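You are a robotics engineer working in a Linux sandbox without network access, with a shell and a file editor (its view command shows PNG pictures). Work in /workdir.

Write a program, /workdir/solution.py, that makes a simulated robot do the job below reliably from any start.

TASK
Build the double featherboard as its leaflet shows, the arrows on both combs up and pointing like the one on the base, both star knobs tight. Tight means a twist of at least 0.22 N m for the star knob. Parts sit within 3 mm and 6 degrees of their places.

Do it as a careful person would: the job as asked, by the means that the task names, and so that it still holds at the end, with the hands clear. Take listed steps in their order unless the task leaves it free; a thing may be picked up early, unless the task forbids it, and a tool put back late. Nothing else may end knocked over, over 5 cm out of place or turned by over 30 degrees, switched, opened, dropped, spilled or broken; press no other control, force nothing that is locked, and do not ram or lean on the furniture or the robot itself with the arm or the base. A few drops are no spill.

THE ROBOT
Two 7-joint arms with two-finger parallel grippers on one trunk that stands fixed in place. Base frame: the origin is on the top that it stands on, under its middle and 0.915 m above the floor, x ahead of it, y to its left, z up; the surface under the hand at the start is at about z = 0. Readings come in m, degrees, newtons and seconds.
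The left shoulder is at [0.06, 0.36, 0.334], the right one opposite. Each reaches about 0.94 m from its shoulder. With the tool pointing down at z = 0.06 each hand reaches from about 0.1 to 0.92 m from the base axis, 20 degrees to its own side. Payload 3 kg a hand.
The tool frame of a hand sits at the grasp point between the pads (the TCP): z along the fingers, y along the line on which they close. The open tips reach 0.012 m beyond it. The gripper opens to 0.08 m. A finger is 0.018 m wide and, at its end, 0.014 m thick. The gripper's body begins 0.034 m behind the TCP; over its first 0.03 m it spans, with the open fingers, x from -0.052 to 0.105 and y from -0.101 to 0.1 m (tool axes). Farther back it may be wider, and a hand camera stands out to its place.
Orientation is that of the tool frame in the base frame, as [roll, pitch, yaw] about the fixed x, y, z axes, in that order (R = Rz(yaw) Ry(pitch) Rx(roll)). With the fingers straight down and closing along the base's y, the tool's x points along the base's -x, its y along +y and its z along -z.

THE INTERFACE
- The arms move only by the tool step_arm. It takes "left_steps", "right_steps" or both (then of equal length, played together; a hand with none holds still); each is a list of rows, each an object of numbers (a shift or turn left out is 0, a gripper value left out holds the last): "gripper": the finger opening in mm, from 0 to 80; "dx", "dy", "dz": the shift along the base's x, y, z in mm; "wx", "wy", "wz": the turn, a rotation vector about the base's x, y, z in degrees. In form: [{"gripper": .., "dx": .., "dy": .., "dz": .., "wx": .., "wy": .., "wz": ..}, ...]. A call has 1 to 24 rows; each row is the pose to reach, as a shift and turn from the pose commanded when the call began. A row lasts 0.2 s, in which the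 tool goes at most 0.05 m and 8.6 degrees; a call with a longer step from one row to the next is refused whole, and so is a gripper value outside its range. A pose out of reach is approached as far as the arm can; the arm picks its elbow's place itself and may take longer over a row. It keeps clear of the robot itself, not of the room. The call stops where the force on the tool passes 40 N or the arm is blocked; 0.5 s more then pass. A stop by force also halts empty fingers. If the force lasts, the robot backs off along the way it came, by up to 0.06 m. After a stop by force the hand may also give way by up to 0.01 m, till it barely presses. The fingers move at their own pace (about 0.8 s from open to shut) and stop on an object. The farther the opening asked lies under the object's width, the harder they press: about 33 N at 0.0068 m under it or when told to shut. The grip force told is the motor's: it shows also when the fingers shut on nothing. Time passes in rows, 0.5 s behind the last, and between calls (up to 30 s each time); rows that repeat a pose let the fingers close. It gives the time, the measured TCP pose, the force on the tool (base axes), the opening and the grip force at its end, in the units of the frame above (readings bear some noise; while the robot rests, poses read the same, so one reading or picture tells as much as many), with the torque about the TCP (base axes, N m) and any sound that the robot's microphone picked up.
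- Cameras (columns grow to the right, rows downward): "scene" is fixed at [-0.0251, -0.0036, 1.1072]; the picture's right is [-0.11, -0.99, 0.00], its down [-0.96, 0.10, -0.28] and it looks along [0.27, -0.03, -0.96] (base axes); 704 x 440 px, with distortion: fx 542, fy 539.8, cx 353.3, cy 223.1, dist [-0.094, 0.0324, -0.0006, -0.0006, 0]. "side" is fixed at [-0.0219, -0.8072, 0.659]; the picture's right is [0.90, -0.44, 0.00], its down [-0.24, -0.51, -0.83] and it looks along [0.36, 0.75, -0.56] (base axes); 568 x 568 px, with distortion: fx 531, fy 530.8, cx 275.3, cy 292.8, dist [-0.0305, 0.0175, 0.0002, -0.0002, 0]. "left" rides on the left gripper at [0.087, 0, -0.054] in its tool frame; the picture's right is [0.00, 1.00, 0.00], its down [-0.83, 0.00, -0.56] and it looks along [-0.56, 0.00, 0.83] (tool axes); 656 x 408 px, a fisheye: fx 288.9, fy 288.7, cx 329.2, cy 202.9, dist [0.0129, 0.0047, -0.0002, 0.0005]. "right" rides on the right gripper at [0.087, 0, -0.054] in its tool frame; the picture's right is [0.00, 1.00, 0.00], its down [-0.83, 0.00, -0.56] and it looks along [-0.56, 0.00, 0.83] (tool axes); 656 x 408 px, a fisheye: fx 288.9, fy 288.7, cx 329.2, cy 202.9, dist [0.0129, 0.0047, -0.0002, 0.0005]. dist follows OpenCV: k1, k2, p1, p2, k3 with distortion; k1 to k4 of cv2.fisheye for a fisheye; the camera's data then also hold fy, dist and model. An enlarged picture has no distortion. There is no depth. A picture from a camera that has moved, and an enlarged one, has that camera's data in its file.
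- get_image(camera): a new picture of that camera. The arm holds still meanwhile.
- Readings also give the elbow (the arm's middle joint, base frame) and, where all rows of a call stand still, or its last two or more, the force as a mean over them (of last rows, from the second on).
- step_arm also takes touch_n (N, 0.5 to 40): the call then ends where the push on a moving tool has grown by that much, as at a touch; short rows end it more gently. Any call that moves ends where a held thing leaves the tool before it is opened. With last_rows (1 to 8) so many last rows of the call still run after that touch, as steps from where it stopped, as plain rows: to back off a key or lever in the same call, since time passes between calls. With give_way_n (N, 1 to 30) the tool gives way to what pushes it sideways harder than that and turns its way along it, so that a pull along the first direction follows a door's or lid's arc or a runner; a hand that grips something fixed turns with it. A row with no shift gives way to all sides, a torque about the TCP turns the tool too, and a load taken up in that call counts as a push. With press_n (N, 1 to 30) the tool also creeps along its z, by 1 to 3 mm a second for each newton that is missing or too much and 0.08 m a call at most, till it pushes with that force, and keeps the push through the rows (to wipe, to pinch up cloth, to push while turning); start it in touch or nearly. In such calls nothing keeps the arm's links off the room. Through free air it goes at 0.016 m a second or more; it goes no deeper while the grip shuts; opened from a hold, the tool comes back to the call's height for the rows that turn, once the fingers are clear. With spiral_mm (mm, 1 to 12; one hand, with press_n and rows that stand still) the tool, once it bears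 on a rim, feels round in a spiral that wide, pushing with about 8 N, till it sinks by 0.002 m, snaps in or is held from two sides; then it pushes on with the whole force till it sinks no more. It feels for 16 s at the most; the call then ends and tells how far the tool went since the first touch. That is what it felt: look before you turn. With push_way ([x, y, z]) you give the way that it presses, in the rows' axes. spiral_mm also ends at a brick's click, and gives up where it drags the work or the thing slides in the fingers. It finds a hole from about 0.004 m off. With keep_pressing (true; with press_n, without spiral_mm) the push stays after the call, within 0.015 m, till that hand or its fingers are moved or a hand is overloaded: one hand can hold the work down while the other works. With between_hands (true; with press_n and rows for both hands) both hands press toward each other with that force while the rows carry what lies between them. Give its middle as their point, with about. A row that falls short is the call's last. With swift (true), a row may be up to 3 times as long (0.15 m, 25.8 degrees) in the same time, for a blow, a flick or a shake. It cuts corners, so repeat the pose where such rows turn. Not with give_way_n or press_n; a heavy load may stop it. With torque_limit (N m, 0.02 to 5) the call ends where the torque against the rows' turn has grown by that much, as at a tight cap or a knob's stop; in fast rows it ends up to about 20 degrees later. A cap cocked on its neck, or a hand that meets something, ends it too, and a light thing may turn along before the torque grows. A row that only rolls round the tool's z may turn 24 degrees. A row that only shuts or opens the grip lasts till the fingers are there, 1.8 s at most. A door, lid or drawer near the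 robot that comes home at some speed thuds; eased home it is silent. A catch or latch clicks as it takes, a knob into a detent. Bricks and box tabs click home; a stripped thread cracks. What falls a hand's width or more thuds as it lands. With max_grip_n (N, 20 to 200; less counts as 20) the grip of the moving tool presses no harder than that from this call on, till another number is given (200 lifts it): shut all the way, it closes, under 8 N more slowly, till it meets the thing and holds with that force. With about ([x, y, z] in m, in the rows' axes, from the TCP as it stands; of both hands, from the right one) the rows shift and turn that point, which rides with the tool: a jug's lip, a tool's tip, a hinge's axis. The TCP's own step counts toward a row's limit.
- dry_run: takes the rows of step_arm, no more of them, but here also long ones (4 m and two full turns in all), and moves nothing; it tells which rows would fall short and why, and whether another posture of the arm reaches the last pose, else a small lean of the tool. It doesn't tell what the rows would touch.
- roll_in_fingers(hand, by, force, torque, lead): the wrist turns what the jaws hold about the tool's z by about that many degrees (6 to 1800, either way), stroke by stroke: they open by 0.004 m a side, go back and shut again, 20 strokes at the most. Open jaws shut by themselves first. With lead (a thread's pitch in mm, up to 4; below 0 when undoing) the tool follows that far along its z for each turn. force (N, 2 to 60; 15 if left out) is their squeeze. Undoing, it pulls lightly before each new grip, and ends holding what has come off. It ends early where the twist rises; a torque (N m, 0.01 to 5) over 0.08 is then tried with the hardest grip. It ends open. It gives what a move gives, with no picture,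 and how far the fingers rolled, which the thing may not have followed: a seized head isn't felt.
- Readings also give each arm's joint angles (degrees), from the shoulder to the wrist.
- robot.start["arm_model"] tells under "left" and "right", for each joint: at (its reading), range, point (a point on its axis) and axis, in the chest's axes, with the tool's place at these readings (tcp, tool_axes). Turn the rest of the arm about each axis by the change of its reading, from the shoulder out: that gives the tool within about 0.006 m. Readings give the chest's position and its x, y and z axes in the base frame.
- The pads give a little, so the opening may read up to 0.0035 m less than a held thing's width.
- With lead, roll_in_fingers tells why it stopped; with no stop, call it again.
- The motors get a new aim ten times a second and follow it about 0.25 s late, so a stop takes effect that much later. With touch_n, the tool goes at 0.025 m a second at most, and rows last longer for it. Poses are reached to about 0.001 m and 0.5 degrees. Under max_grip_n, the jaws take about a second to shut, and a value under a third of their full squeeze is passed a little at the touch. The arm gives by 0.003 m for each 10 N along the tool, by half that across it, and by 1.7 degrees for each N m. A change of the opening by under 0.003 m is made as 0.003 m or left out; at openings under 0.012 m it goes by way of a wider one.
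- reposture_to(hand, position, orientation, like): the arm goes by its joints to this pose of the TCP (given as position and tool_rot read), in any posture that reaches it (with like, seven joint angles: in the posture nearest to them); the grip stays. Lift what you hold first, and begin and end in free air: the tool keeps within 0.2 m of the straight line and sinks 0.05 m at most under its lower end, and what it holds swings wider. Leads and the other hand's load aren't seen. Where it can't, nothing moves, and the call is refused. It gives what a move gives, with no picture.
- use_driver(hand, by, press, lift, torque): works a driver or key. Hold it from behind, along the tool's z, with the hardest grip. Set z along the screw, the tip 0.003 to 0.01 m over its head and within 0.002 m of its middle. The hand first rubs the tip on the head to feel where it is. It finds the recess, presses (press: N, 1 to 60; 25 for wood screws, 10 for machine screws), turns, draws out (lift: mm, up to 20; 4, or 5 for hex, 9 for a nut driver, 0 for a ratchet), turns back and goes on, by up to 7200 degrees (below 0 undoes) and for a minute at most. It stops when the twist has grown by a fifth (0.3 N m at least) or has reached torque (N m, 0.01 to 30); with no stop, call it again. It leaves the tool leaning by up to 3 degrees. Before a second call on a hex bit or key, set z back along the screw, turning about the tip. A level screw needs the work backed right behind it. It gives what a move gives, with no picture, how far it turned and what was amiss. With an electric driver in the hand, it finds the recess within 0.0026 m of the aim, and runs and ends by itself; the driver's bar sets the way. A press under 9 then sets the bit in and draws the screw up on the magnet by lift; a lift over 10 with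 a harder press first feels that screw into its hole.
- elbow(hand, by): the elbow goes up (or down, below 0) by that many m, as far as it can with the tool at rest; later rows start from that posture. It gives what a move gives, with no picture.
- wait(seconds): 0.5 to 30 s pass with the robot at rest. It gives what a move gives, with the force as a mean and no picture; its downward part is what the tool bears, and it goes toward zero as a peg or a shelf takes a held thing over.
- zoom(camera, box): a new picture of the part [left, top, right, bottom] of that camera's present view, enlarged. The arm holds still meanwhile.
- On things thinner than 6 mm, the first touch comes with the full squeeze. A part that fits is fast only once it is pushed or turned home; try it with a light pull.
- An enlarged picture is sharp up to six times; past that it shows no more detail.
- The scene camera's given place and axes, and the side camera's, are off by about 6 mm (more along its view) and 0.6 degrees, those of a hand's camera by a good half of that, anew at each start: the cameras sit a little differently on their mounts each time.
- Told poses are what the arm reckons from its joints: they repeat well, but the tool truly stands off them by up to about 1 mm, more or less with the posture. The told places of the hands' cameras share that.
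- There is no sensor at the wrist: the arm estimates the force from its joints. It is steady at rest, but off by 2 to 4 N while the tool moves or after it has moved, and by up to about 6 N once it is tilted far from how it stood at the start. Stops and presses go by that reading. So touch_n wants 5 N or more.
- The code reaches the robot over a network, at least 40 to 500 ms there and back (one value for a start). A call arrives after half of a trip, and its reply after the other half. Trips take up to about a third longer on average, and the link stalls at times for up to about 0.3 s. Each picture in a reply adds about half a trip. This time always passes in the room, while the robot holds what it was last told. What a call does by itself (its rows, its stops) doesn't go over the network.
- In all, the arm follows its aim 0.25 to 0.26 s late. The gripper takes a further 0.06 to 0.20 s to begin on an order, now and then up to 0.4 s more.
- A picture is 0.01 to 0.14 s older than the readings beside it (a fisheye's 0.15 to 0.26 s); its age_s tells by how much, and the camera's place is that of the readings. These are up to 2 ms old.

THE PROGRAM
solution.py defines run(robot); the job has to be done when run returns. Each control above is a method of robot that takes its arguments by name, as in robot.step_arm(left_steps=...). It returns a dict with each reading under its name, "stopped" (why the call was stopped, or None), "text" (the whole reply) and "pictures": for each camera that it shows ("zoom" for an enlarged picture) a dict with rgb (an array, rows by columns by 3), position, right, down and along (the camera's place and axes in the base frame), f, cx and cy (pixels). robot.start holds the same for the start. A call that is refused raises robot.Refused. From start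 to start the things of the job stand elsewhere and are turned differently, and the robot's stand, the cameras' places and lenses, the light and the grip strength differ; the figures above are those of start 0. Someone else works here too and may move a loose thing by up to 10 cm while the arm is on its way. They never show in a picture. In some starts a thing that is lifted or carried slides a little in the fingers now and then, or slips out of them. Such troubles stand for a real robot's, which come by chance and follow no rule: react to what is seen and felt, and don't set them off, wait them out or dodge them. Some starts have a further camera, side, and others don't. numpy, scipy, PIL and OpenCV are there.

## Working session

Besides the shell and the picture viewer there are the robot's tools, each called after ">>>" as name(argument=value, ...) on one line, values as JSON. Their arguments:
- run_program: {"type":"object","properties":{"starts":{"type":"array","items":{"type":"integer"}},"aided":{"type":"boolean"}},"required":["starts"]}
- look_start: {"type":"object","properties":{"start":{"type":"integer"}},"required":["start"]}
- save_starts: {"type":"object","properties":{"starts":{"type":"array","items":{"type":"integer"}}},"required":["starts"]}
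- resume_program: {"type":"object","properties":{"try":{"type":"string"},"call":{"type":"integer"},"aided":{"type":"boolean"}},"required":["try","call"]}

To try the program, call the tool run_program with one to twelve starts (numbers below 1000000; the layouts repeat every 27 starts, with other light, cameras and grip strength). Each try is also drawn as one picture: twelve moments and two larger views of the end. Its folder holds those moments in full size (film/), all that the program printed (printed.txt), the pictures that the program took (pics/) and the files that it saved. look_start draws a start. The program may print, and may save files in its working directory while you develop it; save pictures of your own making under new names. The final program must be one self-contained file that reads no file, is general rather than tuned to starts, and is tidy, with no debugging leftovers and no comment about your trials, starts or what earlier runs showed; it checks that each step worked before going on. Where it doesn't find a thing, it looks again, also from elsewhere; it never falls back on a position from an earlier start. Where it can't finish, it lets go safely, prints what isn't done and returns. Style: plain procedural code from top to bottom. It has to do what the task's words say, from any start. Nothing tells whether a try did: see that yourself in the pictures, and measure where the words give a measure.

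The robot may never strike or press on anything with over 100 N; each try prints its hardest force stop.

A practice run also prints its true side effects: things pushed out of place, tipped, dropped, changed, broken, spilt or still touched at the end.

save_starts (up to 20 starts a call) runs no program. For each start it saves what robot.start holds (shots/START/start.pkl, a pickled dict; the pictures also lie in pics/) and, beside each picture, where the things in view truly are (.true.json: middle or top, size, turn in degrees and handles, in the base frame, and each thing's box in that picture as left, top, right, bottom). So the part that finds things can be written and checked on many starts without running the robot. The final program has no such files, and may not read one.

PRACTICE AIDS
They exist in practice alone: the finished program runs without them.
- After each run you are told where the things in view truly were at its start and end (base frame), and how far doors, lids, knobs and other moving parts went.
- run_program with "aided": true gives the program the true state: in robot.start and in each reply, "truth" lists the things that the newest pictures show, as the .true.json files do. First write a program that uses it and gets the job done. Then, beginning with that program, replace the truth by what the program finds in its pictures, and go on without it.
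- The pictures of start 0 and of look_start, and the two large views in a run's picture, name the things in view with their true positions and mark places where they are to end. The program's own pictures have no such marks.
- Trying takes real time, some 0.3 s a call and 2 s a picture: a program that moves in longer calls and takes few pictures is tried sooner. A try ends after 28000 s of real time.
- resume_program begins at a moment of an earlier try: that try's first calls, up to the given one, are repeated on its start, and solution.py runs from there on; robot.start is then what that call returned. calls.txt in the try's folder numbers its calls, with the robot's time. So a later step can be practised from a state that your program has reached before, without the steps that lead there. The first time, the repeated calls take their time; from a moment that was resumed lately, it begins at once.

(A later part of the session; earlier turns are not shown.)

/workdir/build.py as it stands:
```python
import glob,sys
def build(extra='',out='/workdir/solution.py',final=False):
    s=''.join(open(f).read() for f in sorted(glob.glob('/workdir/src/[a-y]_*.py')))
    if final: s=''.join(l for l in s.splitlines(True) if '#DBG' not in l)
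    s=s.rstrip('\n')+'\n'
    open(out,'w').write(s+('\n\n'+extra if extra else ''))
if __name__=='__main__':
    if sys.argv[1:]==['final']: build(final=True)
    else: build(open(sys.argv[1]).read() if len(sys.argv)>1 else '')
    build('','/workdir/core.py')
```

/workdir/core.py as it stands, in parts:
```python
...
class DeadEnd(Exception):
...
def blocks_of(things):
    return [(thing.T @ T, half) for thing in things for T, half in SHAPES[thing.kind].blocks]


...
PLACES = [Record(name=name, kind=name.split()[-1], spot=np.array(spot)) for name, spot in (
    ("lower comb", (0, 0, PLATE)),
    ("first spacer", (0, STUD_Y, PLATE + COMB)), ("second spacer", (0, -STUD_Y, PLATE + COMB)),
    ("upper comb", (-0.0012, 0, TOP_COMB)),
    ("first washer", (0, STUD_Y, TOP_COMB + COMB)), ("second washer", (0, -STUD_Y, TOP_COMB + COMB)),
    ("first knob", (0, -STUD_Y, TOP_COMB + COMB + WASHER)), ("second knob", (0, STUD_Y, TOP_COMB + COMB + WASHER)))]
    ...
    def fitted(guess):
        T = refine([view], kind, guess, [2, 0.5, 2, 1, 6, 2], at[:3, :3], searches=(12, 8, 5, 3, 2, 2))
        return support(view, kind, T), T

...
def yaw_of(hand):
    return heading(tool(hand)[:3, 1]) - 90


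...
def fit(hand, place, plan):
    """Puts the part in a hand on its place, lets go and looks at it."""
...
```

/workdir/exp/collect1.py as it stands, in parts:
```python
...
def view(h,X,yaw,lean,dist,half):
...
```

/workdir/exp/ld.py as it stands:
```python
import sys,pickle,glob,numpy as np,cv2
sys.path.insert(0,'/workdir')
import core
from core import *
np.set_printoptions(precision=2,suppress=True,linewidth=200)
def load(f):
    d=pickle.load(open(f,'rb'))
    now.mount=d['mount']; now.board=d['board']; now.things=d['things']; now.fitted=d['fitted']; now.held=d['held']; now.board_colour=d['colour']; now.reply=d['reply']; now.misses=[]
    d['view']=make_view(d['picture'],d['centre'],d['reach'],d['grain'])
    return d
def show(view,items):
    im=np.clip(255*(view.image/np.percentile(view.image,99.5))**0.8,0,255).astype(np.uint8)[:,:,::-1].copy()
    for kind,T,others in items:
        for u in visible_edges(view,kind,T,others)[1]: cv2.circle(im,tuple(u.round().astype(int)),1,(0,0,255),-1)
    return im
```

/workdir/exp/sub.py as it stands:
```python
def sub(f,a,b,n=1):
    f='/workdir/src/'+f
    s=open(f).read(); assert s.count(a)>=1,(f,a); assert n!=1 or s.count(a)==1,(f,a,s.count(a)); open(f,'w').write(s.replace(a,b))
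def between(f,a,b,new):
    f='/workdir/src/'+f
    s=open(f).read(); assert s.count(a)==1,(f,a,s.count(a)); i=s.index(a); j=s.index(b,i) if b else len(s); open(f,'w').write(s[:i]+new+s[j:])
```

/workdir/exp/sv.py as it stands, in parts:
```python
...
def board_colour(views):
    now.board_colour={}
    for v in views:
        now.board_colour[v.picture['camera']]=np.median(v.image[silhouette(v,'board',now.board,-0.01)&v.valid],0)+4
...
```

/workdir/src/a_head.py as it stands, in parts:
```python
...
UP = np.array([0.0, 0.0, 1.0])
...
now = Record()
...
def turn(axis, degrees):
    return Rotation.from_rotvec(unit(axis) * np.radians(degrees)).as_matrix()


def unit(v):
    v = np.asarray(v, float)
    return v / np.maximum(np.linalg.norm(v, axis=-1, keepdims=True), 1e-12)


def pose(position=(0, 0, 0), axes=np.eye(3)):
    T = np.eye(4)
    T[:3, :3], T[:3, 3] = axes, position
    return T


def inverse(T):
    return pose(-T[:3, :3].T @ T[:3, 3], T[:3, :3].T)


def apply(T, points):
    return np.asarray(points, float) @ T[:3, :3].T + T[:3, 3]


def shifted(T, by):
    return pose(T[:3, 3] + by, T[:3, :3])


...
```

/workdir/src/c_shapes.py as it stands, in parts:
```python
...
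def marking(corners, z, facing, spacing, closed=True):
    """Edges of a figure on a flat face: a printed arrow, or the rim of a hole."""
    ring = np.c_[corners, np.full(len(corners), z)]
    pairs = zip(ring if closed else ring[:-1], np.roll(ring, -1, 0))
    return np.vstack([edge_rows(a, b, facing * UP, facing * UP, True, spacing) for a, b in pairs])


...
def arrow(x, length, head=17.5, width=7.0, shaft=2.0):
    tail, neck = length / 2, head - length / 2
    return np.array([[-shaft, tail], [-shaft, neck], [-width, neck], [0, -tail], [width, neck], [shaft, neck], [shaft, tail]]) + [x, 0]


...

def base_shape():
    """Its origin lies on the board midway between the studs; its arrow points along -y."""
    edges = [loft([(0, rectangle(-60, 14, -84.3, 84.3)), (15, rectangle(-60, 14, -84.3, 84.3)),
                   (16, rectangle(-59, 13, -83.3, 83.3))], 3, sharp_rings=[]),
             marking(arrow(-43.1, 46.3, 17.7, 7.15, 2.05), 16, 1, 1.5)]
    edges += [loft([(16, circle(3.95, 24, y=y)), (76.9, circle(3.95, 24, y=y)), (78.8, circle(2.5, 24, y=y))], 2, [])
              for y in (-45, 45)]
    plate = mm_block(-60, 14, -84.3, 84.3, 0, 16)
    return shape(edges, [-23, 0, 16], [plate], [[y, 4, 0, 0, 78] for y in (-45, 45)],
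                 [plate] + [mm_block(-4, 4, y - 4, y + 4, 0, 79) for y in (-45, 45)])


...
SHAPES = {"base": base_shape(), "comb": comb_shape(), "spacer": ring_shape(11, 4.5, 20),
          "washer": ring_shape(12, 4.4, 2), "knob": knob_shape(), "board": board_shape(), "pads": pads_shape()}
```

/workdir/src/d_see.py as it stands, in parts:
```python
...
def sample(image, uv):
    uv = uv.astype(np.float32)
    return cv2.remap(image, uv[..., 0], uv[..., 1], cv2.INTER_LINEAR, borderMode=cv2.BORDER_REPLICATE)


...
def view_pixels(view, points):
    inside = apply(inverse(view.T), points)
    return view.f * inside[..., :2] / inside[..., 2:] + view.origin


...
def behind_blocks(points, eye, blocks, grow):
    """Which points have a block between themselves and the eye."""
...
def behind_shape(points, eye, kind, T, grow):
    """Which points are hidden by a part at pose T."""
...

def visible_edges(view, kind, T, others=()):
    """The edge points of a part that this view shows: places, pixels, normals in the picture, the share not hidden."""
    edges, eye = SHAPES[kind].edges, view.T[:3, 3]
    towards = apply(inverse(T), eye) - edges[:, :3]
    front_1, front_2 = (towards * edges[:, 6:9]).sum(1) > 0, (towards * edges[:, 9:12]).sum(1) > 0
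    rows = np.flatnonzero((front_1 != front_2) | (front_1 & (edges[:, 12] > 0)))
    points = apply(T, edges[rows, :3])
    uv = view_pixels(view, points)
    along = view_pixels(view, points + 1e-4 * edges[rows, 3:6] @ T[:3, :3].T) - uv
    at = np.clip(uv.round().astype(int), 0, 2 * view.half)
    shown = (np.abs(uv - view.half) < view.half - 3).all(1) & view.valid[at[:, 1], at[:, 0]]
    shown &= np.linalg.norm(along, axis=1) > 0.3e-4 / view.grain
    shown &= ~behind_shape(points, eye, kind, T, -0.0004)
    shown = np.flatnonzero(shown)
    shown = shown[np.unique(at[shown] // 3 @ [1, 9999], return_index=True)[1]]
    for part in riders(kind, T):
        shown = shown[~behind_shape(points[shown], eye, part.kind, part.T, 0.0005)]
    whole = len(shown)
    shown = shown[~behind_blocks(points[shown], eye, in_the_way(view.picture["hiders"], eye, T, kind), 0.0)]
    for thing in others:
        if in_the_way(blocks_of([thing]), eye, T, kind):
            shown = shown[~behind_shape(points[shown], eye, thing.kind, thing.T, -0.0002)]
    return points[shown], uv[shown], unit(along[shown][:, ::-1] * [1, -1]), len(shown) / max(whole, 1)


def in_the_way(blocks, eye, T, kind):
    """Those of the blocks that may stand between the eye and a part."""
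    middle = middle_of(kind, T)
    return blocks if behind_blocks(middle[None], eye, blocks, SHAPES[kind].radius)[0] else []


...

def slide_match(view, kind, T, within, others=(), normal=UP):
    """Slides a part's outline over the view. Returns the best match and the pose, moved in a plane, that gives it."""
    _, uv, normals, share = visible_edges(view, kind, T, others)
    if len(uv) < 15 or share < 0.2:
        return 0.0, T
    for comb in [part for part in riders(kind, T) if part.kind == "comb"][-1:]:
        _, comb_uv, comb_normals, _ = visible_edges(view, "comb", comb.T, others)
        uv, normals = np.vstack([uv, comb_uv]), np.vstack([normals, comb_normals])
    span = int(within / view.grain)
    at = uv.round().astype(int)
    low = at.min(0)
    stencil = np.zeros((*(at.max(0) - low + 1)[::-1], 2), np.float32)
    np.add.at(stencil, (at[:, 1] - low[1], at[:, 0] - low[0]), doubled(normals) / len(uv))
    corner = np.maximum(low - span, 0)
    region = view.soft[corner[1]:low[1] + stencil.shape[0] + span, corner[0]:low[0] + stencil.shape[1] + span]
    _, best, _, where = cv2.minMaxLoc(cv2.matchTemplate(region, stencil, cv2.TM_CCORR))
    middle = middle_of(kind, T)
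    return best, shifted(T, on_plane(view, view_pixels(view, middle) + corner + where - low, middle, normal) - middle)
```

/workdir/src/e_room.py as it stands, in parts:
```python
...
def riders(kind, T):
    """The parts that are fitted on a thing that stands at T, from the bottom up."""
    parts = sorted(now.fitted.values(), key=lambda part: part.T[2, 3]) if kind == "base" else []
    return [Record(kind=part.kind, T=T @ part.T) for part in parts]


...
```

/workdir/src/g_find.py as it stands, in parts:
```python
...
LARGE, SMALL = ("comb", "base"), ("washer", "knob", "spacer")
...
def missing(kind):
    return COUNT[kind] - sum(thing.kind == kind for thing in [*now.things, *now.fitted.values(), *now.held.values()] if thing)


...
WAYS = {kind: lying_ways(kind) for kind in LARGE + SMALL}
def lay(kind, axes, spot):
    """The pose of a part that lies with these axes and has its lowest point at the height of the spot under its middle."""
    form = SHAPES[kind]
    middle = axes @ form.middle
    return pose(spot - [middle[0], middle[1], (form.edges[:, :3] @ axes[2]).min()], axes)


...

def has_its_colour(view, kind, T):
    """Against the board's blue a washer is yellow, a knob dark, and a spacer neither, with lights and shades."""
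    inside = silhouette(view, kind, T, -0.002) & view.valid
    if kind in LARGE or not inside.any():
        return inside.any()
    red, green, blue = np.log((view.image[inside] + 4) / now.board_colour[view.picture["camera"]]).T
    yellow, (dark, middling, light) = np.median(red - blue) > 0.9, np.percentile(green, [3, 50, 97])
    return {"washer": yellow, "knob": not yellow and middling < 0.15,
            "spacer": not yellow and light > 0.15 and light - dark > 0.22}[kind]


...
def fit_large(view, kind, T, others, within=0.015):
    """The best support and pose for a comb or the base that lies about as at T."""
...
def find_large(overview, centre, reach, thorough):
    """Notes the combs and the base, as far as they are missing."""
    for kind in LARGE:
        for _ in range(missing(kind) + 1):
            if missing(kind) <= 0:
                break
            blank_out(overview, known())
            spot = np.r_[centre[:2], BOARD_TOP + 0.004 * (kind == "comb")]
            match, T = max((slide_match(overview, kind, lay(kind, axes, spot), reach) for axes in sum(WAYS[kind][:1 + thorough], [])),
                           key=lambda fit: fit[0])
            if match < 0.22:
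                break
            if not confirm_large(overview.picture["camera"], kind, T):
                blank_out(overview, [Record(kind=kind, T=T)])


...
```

View /workdir/viz/a.png

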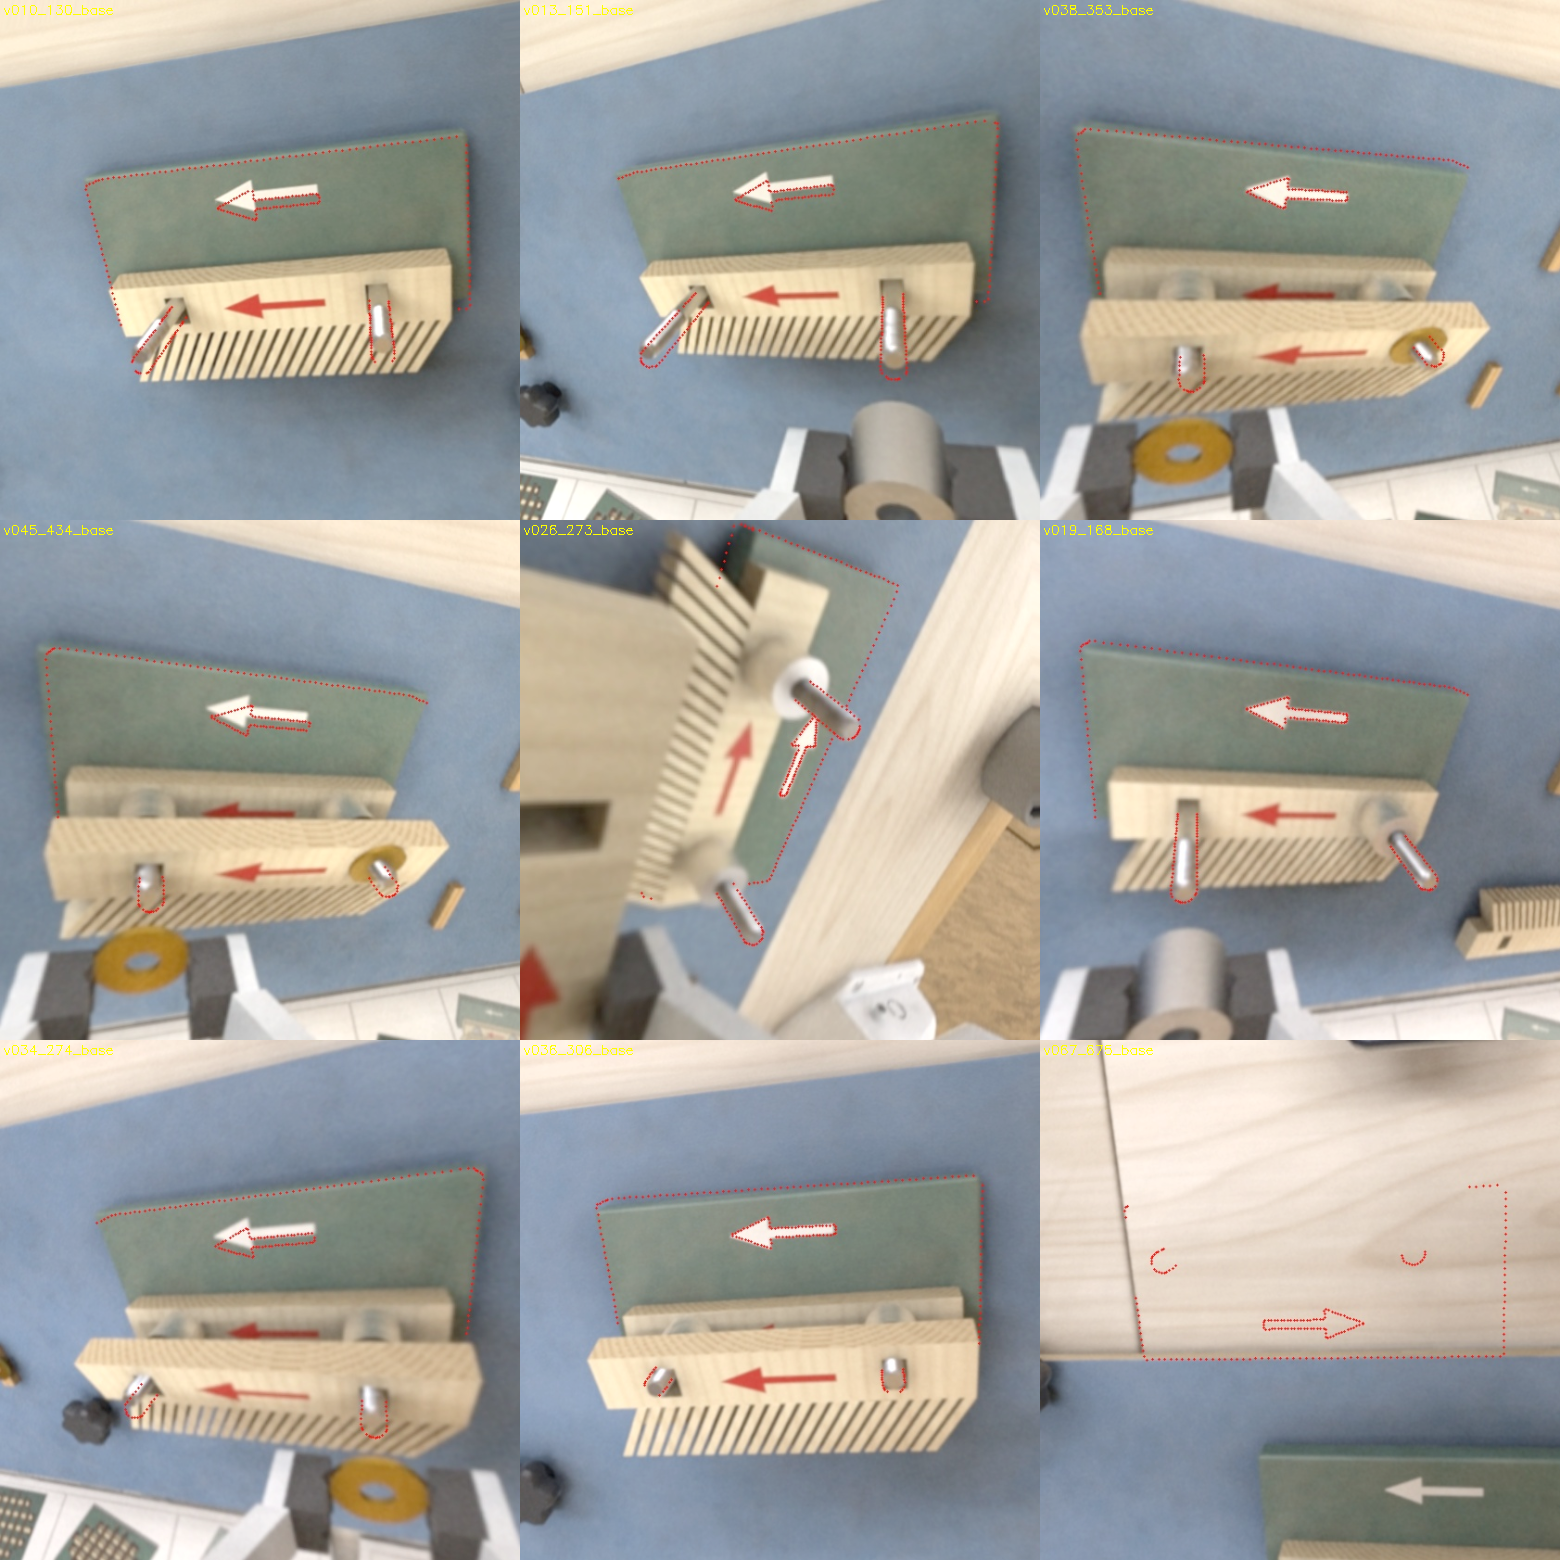

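```bash
cd /workdir/exp; python3 - <<'EOF'
from sub import *
sub('d_see.py','''def slide_match(view, kind, T, within, others=(), normal=UP):
    """Slides a part's outline over the view. Returns the best match and the pose, moved in a plane, that gives it."""''',
'''def slide_match(view, kind, T, within, others=(), normal=UP, landmarks=()):
    """Slides a part's outline over the view, together with those of the landmarks that are fitted on it.

    Returns the best match and the pose, moved in a plane, that gives it.
    """''')
sub('d_see.py','''    for comb in [part for part in riders(kind, T) if part.kind == "comb"][-1:]:
        _, comb_uv, comb_normals, _ = visible_edges(view, "comb", comb.T, others)
        uv, normals = np.vstack([uv, comb_uv]), np.vstack([normals, comb_normals])
''','''    for part in landmarks:
        _, more_uv, more_normals, _ = visible_edges(view, part.kind, T @ part.T, others)
        uv, normals = np.vstack([uv, more_uv]), np.vstack([normals, more_normals])
''')
sub('e_room.py','''    parts = sorted(now.fitted.values(), key=lambda part: part.T[2, 3]) if kind == "base" else []
    return [Record(kind=part.kind, T=T @ part.T) for part in parts]''','''    return [Record(kind=part.kind, T=T @ part.T) for part in now.fitted.values() if kind == "base"]''')
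sub('e_room.py','that stands at T, from the bottom up."""','that stands at T."""')
sub('g_find.py','''    for kind in LARGE:
        for _ in range(missing(kind) + 1):''','''    for kind in LARGE:
        top_comb = [part for part in now.fitted.values() if kind == "base" and part.kind == "comb"][-1:]
        for _ in range(missing(kind) + 1):''')
sub('g_find.py','''            match, T = max((slide_match(overview, kind, lay(kind, axes, spot), reach) for axes in sum(WAYS[kind][:1 + thorough], [])),
                           key=lambda fit: fit[0])''','''            guesses = [lay(kind, axes, spot) for axes in sum(WAYS[kind][:1 + thorough], [])]
            match, T = max((slide_match(overview, kind, T, reach, landmarks=top_comb) for T in guesses), key=lambda fit: fit[0])''')
EOF
cd ..; python3 build.py; cd exp; cat > b3.py <<'EOF'
from ld import *
import lib
INS=np.array([[-43.1,y,16] for y in np.linspace(-17,20,10)])/1000
OUT=np.array([[-43.1+s*x,y,16] for s in(-1,1) for x,y in [(5,20),(5,14),(5,8),(5,2),(9.5,-7),(7,-14),(4.5,-20)]])/1000
def true_base(f,t):
    if '021' in f: return pose([0.3100,-0.0005,0.012]) if t<360 else pose([0.3112,-0.002,0.012],turn(UP,0.5))
    if 'start29' in f: return pose([0.3095,-0.0003,0.012],turn(UP,-0.2))
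    return pose([0.3095,0.001,0.012]) if t<700 else pose([0.304,0.035,0.012],turn(UP,3.5))
def cases():
    for f in sorted(glob.glob('/workdir/runs/02[12]_*/v*_base.pkl')):
        t=int(f.split('_')[-2])
        if 'start54' in f and 670<t<760 or 'v056_640' in f: continue
        if 'start29' in f and t>700: continue
        d=load(f)
        for p in PLACES:
            if p.name in now.fitted and p.kind!='knob': now.fitted[p.name].T=pose(p.spot)
        yield f,d,true_base(f,t)
if __name__=='__main__':
  rng=np.random.default_rng(0)
  for f,d,Tt in cases():
    v=d['view']; others=d['items'][0][2]; cam=d['picture']['camera']
    out=[]
    for k in range(3):
        T0=shifted(Tt@pose(axes=turn(UP,rng.uniform(-3,3)*(k>0))),np.r_[rng.uniform(-0.009,0.009,2)*(k>0),0])
        m,T=fit_large(v,'base',T0,others)
        e=np.linalg.norm((T[:2,3]-Tt[:2,3]))*1000
        out.append(f"{m:.2f} {e:4.1f}{'*' if e>2 else ' '}")
        if k==0: F=T
    ci=sample(v.image,view_pixels(v,apply(F,INS))[None])[0]; co=sample(v.image,view_pixels(v,apply(F,OUT))[None])[0]
    bc=now.board_colour[cam]
    print(f[-28:-9],cam[0],f"{round(yaw_of(cam)):4d}",' | '.join(out),np.log(np.median(ci+4,0)/bc),np.log(np.median(co+4,0)/bc))
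EOF
export OMP_NUM_THREADS=1 OPENBLAS_NUM_THREADS=1; python3 b3.py
```

```text
021_start27/v004_92 r   90 0.49  0.8  | 0.11 19.5* | 0.48  0.3  [1.02 0.82 0.6 ] [ 0.07  0.   -0.32]
21_start27/v006_106 r -270 0.46  0.4  | 0.31  1.5  | 0.41  2.5* [0.91 0.7  0.47] [-0.06 -0.13 -0.44]
21_start27/v008_111 r   90 0.55  0.1  | 0.53  0.3  | 0.26  2.2* [0.8  0.59 0.34] [-0.14 -0.21 -0.53]
21_start27/v010_116 r   90 0.47  0.4  | 0.40  0.6  | 0.38  0.7  [0.85 0.62 0.37] [-0.07 -0.15 -0.46]
21_start27/v013_136 r    0 0.48  0.4  | 0.47  0.4  | 0.48  0.4  [0.83 0.58 0.31] [-0.15 -0.23 -0.58]
21_start27/v015_152 r    0 0.44  0.7  | 0.44  0.7  | 0.44  0.7  [0.75 0.5  0.23] [-0.26 -0.34 -0.71]
21_start27/v018_178 l    0 0.53  0.8  | 0.52  0.8  | 0.53  0.8  [0.79 0.56 0.37] [-0.19 -0.27 -0.56]
21_start27/v020_194 l    0 0.51  0.8  | 0.49  0.7  | 0.48  0.7  [0.68 0.45 0.25] [-0.31 -0.4  -0.69]
21_start27/v024_247 r   90 0.37  0.4  | 0.37  0.3  | 0.33  2.9* [1.08 0.89 0.67] [ 0.15  0.09 -0.24]
21_start27/v026_259 r -270 0.52  0.8  | 0.15  4.0* | 0.16  2.9* [ 0.49  0.22 -0.12] [-0.03 -0.18 -0.52]
21_start27/v028_263 r -270 0.56  0.2  | 0.55  0.2  | 0.56  0.2  [0.96 0.74 0.5 ] [ 0.06 -0.02 -0.33]
21_start27/v031_291 l  -90 0.71  0.9  | 0.72  0.9  | 0.71  0.9  [0.88 0.69 0.55] [-0.02 -0.07 -0.26]
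21_start27/v033_296 l  -90 0.71  0.9  | 0.71  0.9  | 0.71  0.9  [0.95 0.76 0.61] [ 0.05  0.01 -0.18]
21_start27/v035_305 l  -90 0.70  1.2  | 0.70  1.2  | 0.70  1.2  [0.98 0.79 0.65] [ 0.08  0.04 -0.16]
21_start27/v037_319 l  -90 0.67  0.9  | 0.67  0.9  | 0.67  0.9  [0.88 0.69 0.53] [-0.02 -0.07 -0.27]
21_start27/v040_341 r   90 0.71  0.9  | 0.71  0.9  | 0.72  0.9  [0.95 0.74 0.49] [ 0.02 -0.06 -0.39]
21_start27/v042_371 r   89 0.75  0.6  | 0.74  0.6  | 0.74  0.6  [0.97 0.75 0.51] [ 0.02 -0.06 -0.38]
21_start27/v045_392 r    0 0.45  0.4  | 0.45  0.4  | 0.45  0.4  [0.94 0.72 0.47] [-0.06 -0.12 -0.45]
21_start27/v047_412 r    5 0.41  0.4  | 0.43  0.6  | 0.42  0.4  [0.94 0.72 0.47] [-0.02 -0.09 -0.41]
21_start27/v049_416 r    0 0.49  0.4  | 0.48  0.4  | 0.49  0.4  [0.89 0.67 0.42] [-0.1  -0.16 -0.48]
21_start27/v051_591 r    0 0.50  0.7  | 0.49  0.7  | 0.49  0.7  [0.87 0.66 0.4 ] [-0.12 -0.18 -0.52]
21_start27/v054_617 l    0 0.56  0.4  | 0.55  0.4  | 0.55  0.4  [0.92 0.72 0.57] [-0.08 -0.11 -0.34]
022_start29/v002_59 r   90 0.43  0.9  | 0.41  1.0  | 0.16  3.8* [1.01 0.82 0.6 ] [ 0.13  0.05 -0.26]
022_start29/v004_74 r   90 0.50  0.6  | 0.26  0.6  | 0.44  0.3  [0.84 0.63 0.41] [-0.13 -0.2  -0.51]
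022_start29/v006_80 r   90 0.44  0.7  | 0.44  0.8  | 0.44  0.7  [1.   0.79 0.54] [ 0.05 -0.01 -0.33]
22_start29/v010_130 l    0 0.54  0.9  | 0.55  0.9  | 0.54  0.9  [0.93 0.74 0.58] [-0.06 -0.09 -0.33]
22_start29/v013_151 l    0 0.49  0.4  | 0.50  0.3  | 0.49  0.4  [0.97 0.79 0.63] [-0.02 -0.04 -0.28]
22_start29/v015_173 l    0 0.49  0.7  | 0.48  0.7  | 0.48  0.7  [0.92 0.73 0.57] [-0.08 -0.1  -0.35]
22_start29/v018_191 l    0 0.49  0.5  | 0.50  0.5  | 0.49  0.5  [0.83 0.63 0.45] [-0.16 -0.2  -0.48]
22_start29/v020_208 l    0 0.47  0.3  | 0.47  0.3  | 0.47  0.4  [0.81 0.6  0.42] [-0.2  -0.23 -0.5 ]
22_start29/v026_273 r   90 0.37  1.0  | 0.19  3.2* | 0.43  0.5  [1.1  0.91 0.69] [ 0.21  0.14 -0.17]
22_start29/v028_286 r -270 0.42  0.5  | 0.16  4.8* | 0.13  1.4  [0.73 0.51 0.28] [ 0.15 -0.04 -0.41]
22_start29/v030_290 r -270 0.51  1.3  | 0.51  1.3  | 0.51  1.2  [0.96 0.76 0.53] [ 0.06  0.   -0.3 ]
22_start29/v033_317 l    0 0.37  0.2  | 0.37  0.8  | 0.36  0.6  [1.03 0.85 0.7 ] [ 0.03  0.01 -0.23]
22_start29/v035_330 l    0 0.51  0.6  | 0.49  0.6  | 0.48  0.9  [1.   0.83 0.67] [ 0.02  0.01 -0.23]
22_start29/v038_353 r    0 0.31  0.3  | 0.22  1.0  | 0.31  0.3  [0.93 0.73 0.49] [-0.07 -0.11 -0.44]
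22_start29/v040_391 l    0 0.60  0.3  | 0.60  0.2  | 0.60  0.3  [0.8  0.6  0.43] [-0.21 -0.24 -0.5 ]
22_start29/v045_434 r    0 0.37  0.4  | 0.38  0.4  | 0.36  0.3  [1.02 0.82 0.59] [ 0.03 -0.01 -0.32]
22_start29/v047_478 l    0 0.59  0.2  | 0.59  0.2  | 0.59  0.2  [0.85 0.66 0.49] [-0.13 -0.17 -0.42]
22_start29/v052_524 r    0 0.35  0.4  | 0.34  0.4  | 0.35  0.4  [1.03 0.82 0.6 ] [ 0.04 -0.   -0.32]
22_start29/v054_566 l    0 0.61  0.3  | 0.61  0.3  | 0.61  0.3  [0.89 0.69 0.53] [-0.09 -0.13 -0.37]
22_start29/v059_604 r    0 0.35  0.2  | 0.31  0.4  | 0.24  1.3  [0.87 0.68 0.44] [-0.13 -0.18 -0.5 ]
22_start29/v061_639 l    0 0.58  0.2  | 0.57  0.2  | 0.58  0.2  [0.79 0.59 0.42] [-0.22 -0.24 -0.5 ]
22_start29/v066_683 r    0 0.34  0.1  | 0.33  0.2  | 0.34  0.1  [0.95 0.75 0.52] [-0.06 -0.09 -0.42]
022_start54/v004_80 r -270 0.54  0.2  | 0.47  1.7  | 0.52  0.8  [1.18 0.99 0.74] [ 0.18  0.13 -0.17]
022_start54/v006_93 r -270 0.54  0.6  | 0.44  1.9  | 0.45  1.5  [0.88 0.65 0.4 ] [-0.12 -0.2  -0.52]
022_start54/v008_97 r -270 0.47  0.3  | 0.47  0.3  | 0.41  1.2  [0.9  0.68 0.43] [-0.03 -0.12 -0.43]
22_start54/v013_124 r    0 0.47  0.4  | 0.45  0.3  | 0.46  0.3  [0.84 0.6  0.33] [-0.16 -0.23 -0.58]
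22_start54/v015_138 r    0 0.48  0.5  | 0.47  0.5  | 0.48  0.5  [0.85 0.61 0.34] [-0.15 -0.23 -0.58]
22_start54/v019_168 l    0 0.33  0.8  | 0.32  0.8  | 0.33  0.8  [0.7  0.48 0.32] [-0.27 -0.35 -0.59]
22_start54/v021_182 l    0 0.41  1.6  | 0.40  1.5  | 0.40  1.5  [0.66 0.43 0.26] [-0.34 -0.41 -0.67]
22_start54/v027_238 r   90 0.47  0.5  | 0.47  0.5  | 0.29  1.4  [0.99 0.8  0.56] [-0.   -0.06 -0.35]
22_start54/v029_250 r -270 0.68  0.6  | 0.69  0.6  | 0.20  5.0* [0.92 0.7  0.45] [ 0.21 -0.04 -0.39]
22_start54/v031_253 r -270 0.56  0.5  | 0.56  0.5  | 0.56  0.5  [0.95 0.73 0.49] [ 0.03 -0.05 -0.36]
22_start54/v034_274 l    0 0.31  0.6  | 0.32  0.6  | 0.31  0.6  [0.82 0.63 0.5 ] [-0.16 -0.2  -0.42]
22_start54/v036_306 l    0 0.54  1.6  | 0.52  1.7  | 0.53  1.7  [0.88 0.68 0.55] [-0.1  -0.14 -0.36]
22_start54/v041_332 r    0 0.38  0.9  | 0.44  0.9  | 0.38  0.9  [0.73 0.5  0.23] [-0.3  -0.35 -0.69]
22_start54/v043_362 l    0 0.53  1.4  | 0.53  1.3  | 0.55  1.6  [0.92 0.72 0.58] [-0.05 -0.1  -0.32]
22_start54/v046_383 r    0 0.48  0.5  | 0.48  0.5  | 0.47  0.6  [0.73 0.49 0.24] [-0.3  -0.35 -0.68]
22_start54/v048_416 l    0 0.50  0.5  | 0.49  0.4  | 0.50  0.6  [0.81 0.61 0.47] [-0.16 -0.21 -0.43]
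22_start54/v051_437 r    0 0.50  0.5  | 0.49  0.5  | 0.48  0.5  [0.76 0.53 0.27] [-0.26 -0.31 -0.64]
22_start54/v053_454 r    0 0.50  0.7  | 0.51  0.6  | 0.49  0.6  [0.76 0.52 0.26] [-0.27 -0.32 -0.67]
22_start54/v055_542 r    0 0.60  0.7  | 0.59  0.7  | 0.58  0.8  [0.82 0.59 0.34] [-0.19 -0.27 -0.59]
22_start54/v060_573 l    0 0.33  1.3  | 0.33  1.1  | 0.34  1.0  [0.9  0.7  0.57] [-0.08 -0.13 -0.34]
22_start54/v062_604 r    0 0.59  0.4  | 0.59  0.4  | 0.59  0.4  [0.95 0.72 0.46] [-0.07 -0.14 -0.48]
22_start54/v065_626 l    0 0.35  1.0  | 0.32  1.1  | 0.34  1.0  [0.68 0.46 0.3 ] [-0.31 -0.37 -0.63]
22_start54/v083_987 l    0 0.42  1.5  | 0.40  1.4  | 0.42  1.5  [0.73 0.51 0.35] [-0.31 -0.36 -0.61]
2_start54/v086_1056 l    0 0.48  1.3  | 0.46  1.4  | 0.45  1.2  [0.7  0.49 0.33] [-0.32 -0.38 -0.62]
2_start54/v089_1125 l    0 0.44  1.2  | 0.45  1.2  | 0.45  1.3  [0.66 0.44 0.28] [-0.38 -0.43 -0.68]
2_start54/v091_1143 l    0 0.44  1.7  | 0.43  1.6  | 0.43  1.6  [0.66 0.45 0.29] [-0.36 -0.41 -0.68]
2_start54/v094_1158 l    0 0.37  1.0  | 0.33  0.7  | 0.37  1.0  [0.91 0.71 0.57] [-0.07 -0.12 -0.34]
2_start54/v096_1189 l    0 0.46  1.4  | 0.44  1.4  | 0.47  1.5  [0.72 0.51 0.35] [-0.29 -0.36 -0.59]
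```

```bash
cd /workdir/exp; python3 - <<'EOF'
from sub import *
sub('c_shapes.py','''def base_shape():''','''BASE_ARROW = marking(arrow(-43.1, 46.3, 17.7, 7.15, 2.05), 16, 1, 1.5)


def base_shape():''')
sub('c_shapes.py','''3, sharp_rings=[]),
             marking(arrow(-43.1, 46.3, 17.7, 7.15, 2.05), 16, 1, 1.5)]''','''3, sharp_rings=[]), BASE_ARROW]''')
between('d_see.py','def visible_edges(','def in_the_way','''def in_view(view, uv):
    at = np.clip(uv.round().astype(int), 0, 2 * view.half)
    return (np.abs(uv - view.half) < view.half - 3).all(1) & view.valid[at[:, 1], at[:, 0]]


def uncovered(view, points, kind, T, others):
    """Which of these points on a part are hidden neither by the hands nor by other parts."""
    eye = view.T[:3, 3]
    clear = ~behind_blocks(points, eye, in_the_way(view.picture["hiders"], eye, T, kind), 0.0)
    for thing in others:
        if in_the_way(blocks_of([thing]), eye, T, kind):
            clear &= ~behind_shape(points, eye, thing.kind, thing.T, -0.0002)
    return clear


def visible_edges(view, kind, T, others=()):
    """The edge points of a part that this view shows: places, pixels, normals in the picture, the share not hidden."""
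    edges, eye = SHAPES[kind].edges, view.T[:3, 3]
    towards = apply(inverse(T), eye) - edges[:, :3]
    front_1, front_2 = (towards * edges[:, 6:9]).sum(1) > 0, (towards * edges[:, 9:12]).sum(1) > 0
    rows = np.flatnonzero((front_1 != front_2) | (front_1 & (edges[:, 12] > 0)))
    points = apply(T, edges[rows, :3])
    uv = view_pixels(view, points)
    along = view_pixels(view, points + 1e-4 * edges[rows, 3:6] @ T[:3, :3].T) - uv
    shown = in_view(view, uv) & (np.linalg.norm(along, axis=1) > 0.3e-4 / view.grain)
    shown = np.flatnonzero(shown & ~behind_shape(points, eye, kind, T, -0.0004))
    shown = shown[np.unique(uv[shown].round().astype(int) // 3 @ [1, 9999], return_index=True)[1]]
    for part in riders(kind, T):
        shown = shown[~behind_shape(points[shown], eye, part.kind, part.T, 0.0005)]
    whole, shown = len(shown), shown[uncovered(view, points[shown], kind, T, others)]
    return points[shown], uv[shown], unit(along[shown][:, ::-1] * [1, -1]), len(shown) / max(whole, 1)


''')
sub('g_find.py','''def has_its_colour(view, kind, T):''','''def shows_arrow(view, T, others):
    """Whether the base's white arrow stands out from its plate just where it should, as far as it is in sight."""
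    rim, inward = apply(T, BASE_ARROW[:, :3]), 0.0014 * np.cross(UP, BASE_ARROW[:, 3:6]) @ T[:3, :3].T
    shown = in_view(view, view_pixels(view, rim)) & uncovered(view, rim, "base", T, others + riders("base", T))
    inside, outside = sample(view.image, view_pixels(view, np.array([rim + inward, rim - inward])))[:, shown, 0]
    return shown.sum() > 8 and np.mean(inside > 1.3 * outside) > 0.55


def has_its_colour(view, kind, T):''')
EOF
cd ..; python3 build.py; cd exp; cat > b4.py <<'EOF'
from b3 import *
def score(view,T,others):
    rim, inward = apply(T, BASE_ARROW[:, :3]), 0.0014 * np.cross(UP, BASE_ARROW[:, 3:6]) @ T[:3, :3].T
    shown = in_view(view, view_pixels(view, rim)) & uncovered(view, rim, "base", T, others + riders("base", T))
    inside, outside = sample(view.image, view_pixels(view, np.array([rim + inward, rim - inward])))[:, shown, 0]
    return f"{shown.sum():2d}:{np.mean(inside > 1.3 * outside) if shown.any() else 0:.2f}"
for f,d,Tt in cases():
    v=d['view']; others=d['items'][0][2]; cam=d['picture']['camera']
    m,T=fit_large(v,'base',Tt,others)
    print(f[-28:-9],cam[0],f"{round(yaw_of(cam)):4d} {m:.2f}",[score(v,shifted(T,np.r_[s,0]/1000),others) for s in [(0,0),(1,0),(2,0),(4,0),(0,2),(0,4)]])
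EOF
export OMP_NUM_THREADS=1 OPENBLAS_NUM_THREADS=1; python3 b4.py | awk 'NR<=32 || /-270| 90 /'
```

```text
021_start27/v004_92 r   90 0.49 ['73:0.96', '73:0.95', '73:0.51', '73:0.05', '73:0.92', '73:0.66']
21_start27/v006_106 r -270 0.46 ['63:0.98', '60:0.93', '58:0.47', '54:0.06', '60:0.93', '57:0.74']
21_start27/v008_111 r   90 0.55 ['58:0.98', '56:0.93', '54:0.44', '49:0.06', '55:0.95', '53:0.72']
21_start27/v010_116 r   90 0.47 ['73:0.97', '73:0.96', '73:0.10', '73:0.03', '73:0.95', '73:0.73']
21_start27/v013_136 r    0 0.48 ['73:0.99', '73:0.95', '73:0.25', '73:0.03', '73:0.89', '73:0.59']
21_start27/v015_152 r    0 0.44 ['73:0.97', '73:0.95', '73:0.08', '73:0.03', '73:0.85', '73:0.59']
21_start27/v018_178 l    0 0.53 ['73:1.00', '73:0.95', '73:0.27', '73:0.04', '73:0.90', '73:0.58']
21_start27/v020_194 l    0 0.51 ['73:0.99', '73:0.95', '73:0.33', '73:0.04', '73:0.92', '73:0.62']
21_start27/v024_247 r   90 0.37 ['66:0.79', '66:0.76', '67:0.43', '70:0.11', '65:0.85', '64:0.64']
21_start27/v026_259 r -270 0.52 ['22:1.00', '20:0.70', '19:0.11', ' 8:0.12', '20:0.95', '19:0.42']
21_start27/v028_263 r -270 0.56 ['73:0.97', '73:0.95', '73:0.08', '73:0.03', '73:0.84', '73:0.59']
21_start27/v031_291 l  -90 0.71 ['73:0.99', '73:0.95', '73:0.16', '73:0.01', '73:0.90', '73:0.70']
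21_start27/v033_296 l  -90 0.71 ['73:0.99', '73:0.95', '73:0.15', '73:0.03', '73:0.90', '73:0.59']
21_start27/v035_305 l  -90 0.70 ['73:0.99', '73:0.95', '73:0.19', '73:0.03', '73:0.90', '73:0.60']
21_start27/v037_319 l  -90 0.67 ['73:0.97', '73:0.95', '73:0.12', '73:0.03', '73:0.90', '73:0.59']
21_start27/v040_341 r   90 0.71 ['73:0.99', '73:0.95', '73:0.08', '73:0.03', '73:0.95', '73:0.60']
21_start27/v042_371 r   89 0.75 ['73:0.99', '73:0.95', '73:0.10', '73:0.03', '73:0.84', '73:0.59']
21_start27/v045_392 r    0 0.45 ['73:0.99', '73:0.95', '73:0.22', '73:0.03', '73:0.89', '73:0.60']
21_start27/v047_412 r    5 0.41 ['73:0.97', '73:0.95', '73:0.08', '73:0.01', '73:0.81', '73:0.60']
21_start27/v049_416 r    0 0.49 ['73:0.99', '73:0.95', '73:0.12', '73:0.03', '73:0.88', '73:0.60']
21_start27/v051_591 r    0 0.50 ['73:0.99', '73:0.95', '73:0.33', '73:0.04', '73:0.90', '73:0.60']
21_start27/v054_617 l    0 0.56 ['73:0.99', '73:0.95', '73:0.38', '73:0.04', '73:0.79', '73:0.59']
022_start29/v002_59 r   90 0.43 ['73:0.88', '73:0.78', '73:0.49', '73:0.07', '73:0.86', '73:0.63']
022_start29/v004_74 r   90 0.50 ['63:0.98', '61:0.93', '57:0.44', '53:0.06', '61:0.97', '57:0.75']
022_start29/v006_80 r   90 0.44 ['73:0.97', '73:0.95', '73:0.36', '73:0.05', '73:0.95', '73:0.62']
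22_start29/v010_130 l    0 0.54 ['73:0.97', '73:0.96', '73:0.10', '73:0.03', '73:0.79', '73:0.58']
22_start29/v013_151 l    0 0.49 ['73:0.99', '73:0.95', '73:0.38', '73:0.04', '73:0.85', '73:0.59']
22_start29/v015_173 l    0 0.49 ['73:0.97', '73:0.96', '73:0.11', '73:0.04', '73:0.81', '73:0.59']
22_start29/v018_191 l    0 0.49 ['73:0.99', '73:0.95', '73:0.12', '73:0.03', '73:0.90', '73:0.60']
22_start29/v020_208 l    0 0.47 ['73:0.97', '73:0.95', '73:0.12', '73:0.03', '73:0.81', '73:0.55']
22_start29/v026_273 r   90 0.37 ['73:0.97', '73:0.92', '73:0.48', '73:0.05', '73:0.93', '73:0.58']
22_start29/v028_286 r -270 0.42 ['62:0.76', '41:0.90', '38:0.11', '34:0.03', '62:0.69', '62:0.56']
22_start29/v030_290 r -270 0.51 ['73:0.97', '73:0.95', '73:0.22', '73:0.03', '73:0.95', '73:0.74']
022_start54/v004_80 r -270 0.54 ['73:0.89', '73:0.88', '73:0.49', '73:0.07', '73:0.88', '73:0.66']
022_start54/v006_93 r -270 0.54 ['65:0.97', '63:0.94', '60:0.33', '55:0.04', '63:0.97', '59:0.76']
022_start54/v008_97 r -270 0.47 ['73:0.97', '73:0.96', '73:0.08', '73:0.01', '73:0.86', '73:0.73']
22_start54/v027_238 r   90 0.47 ['69:0.74', '73:0.66', '73:0.33', '73:0.07', '68:0.68', '67:0.54']
22_start54/v029_250 r -270 0.68 ['41:0.95', '38:0.95', '35:0.06', '24:0.12', '39:0.95', '37:0.68']
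22_start54/v031_253 r -270 0.56 ['73:0.97', '73:0.96', '73:0.08', '73:0.01', '73:0.79', '73:0.59']
```

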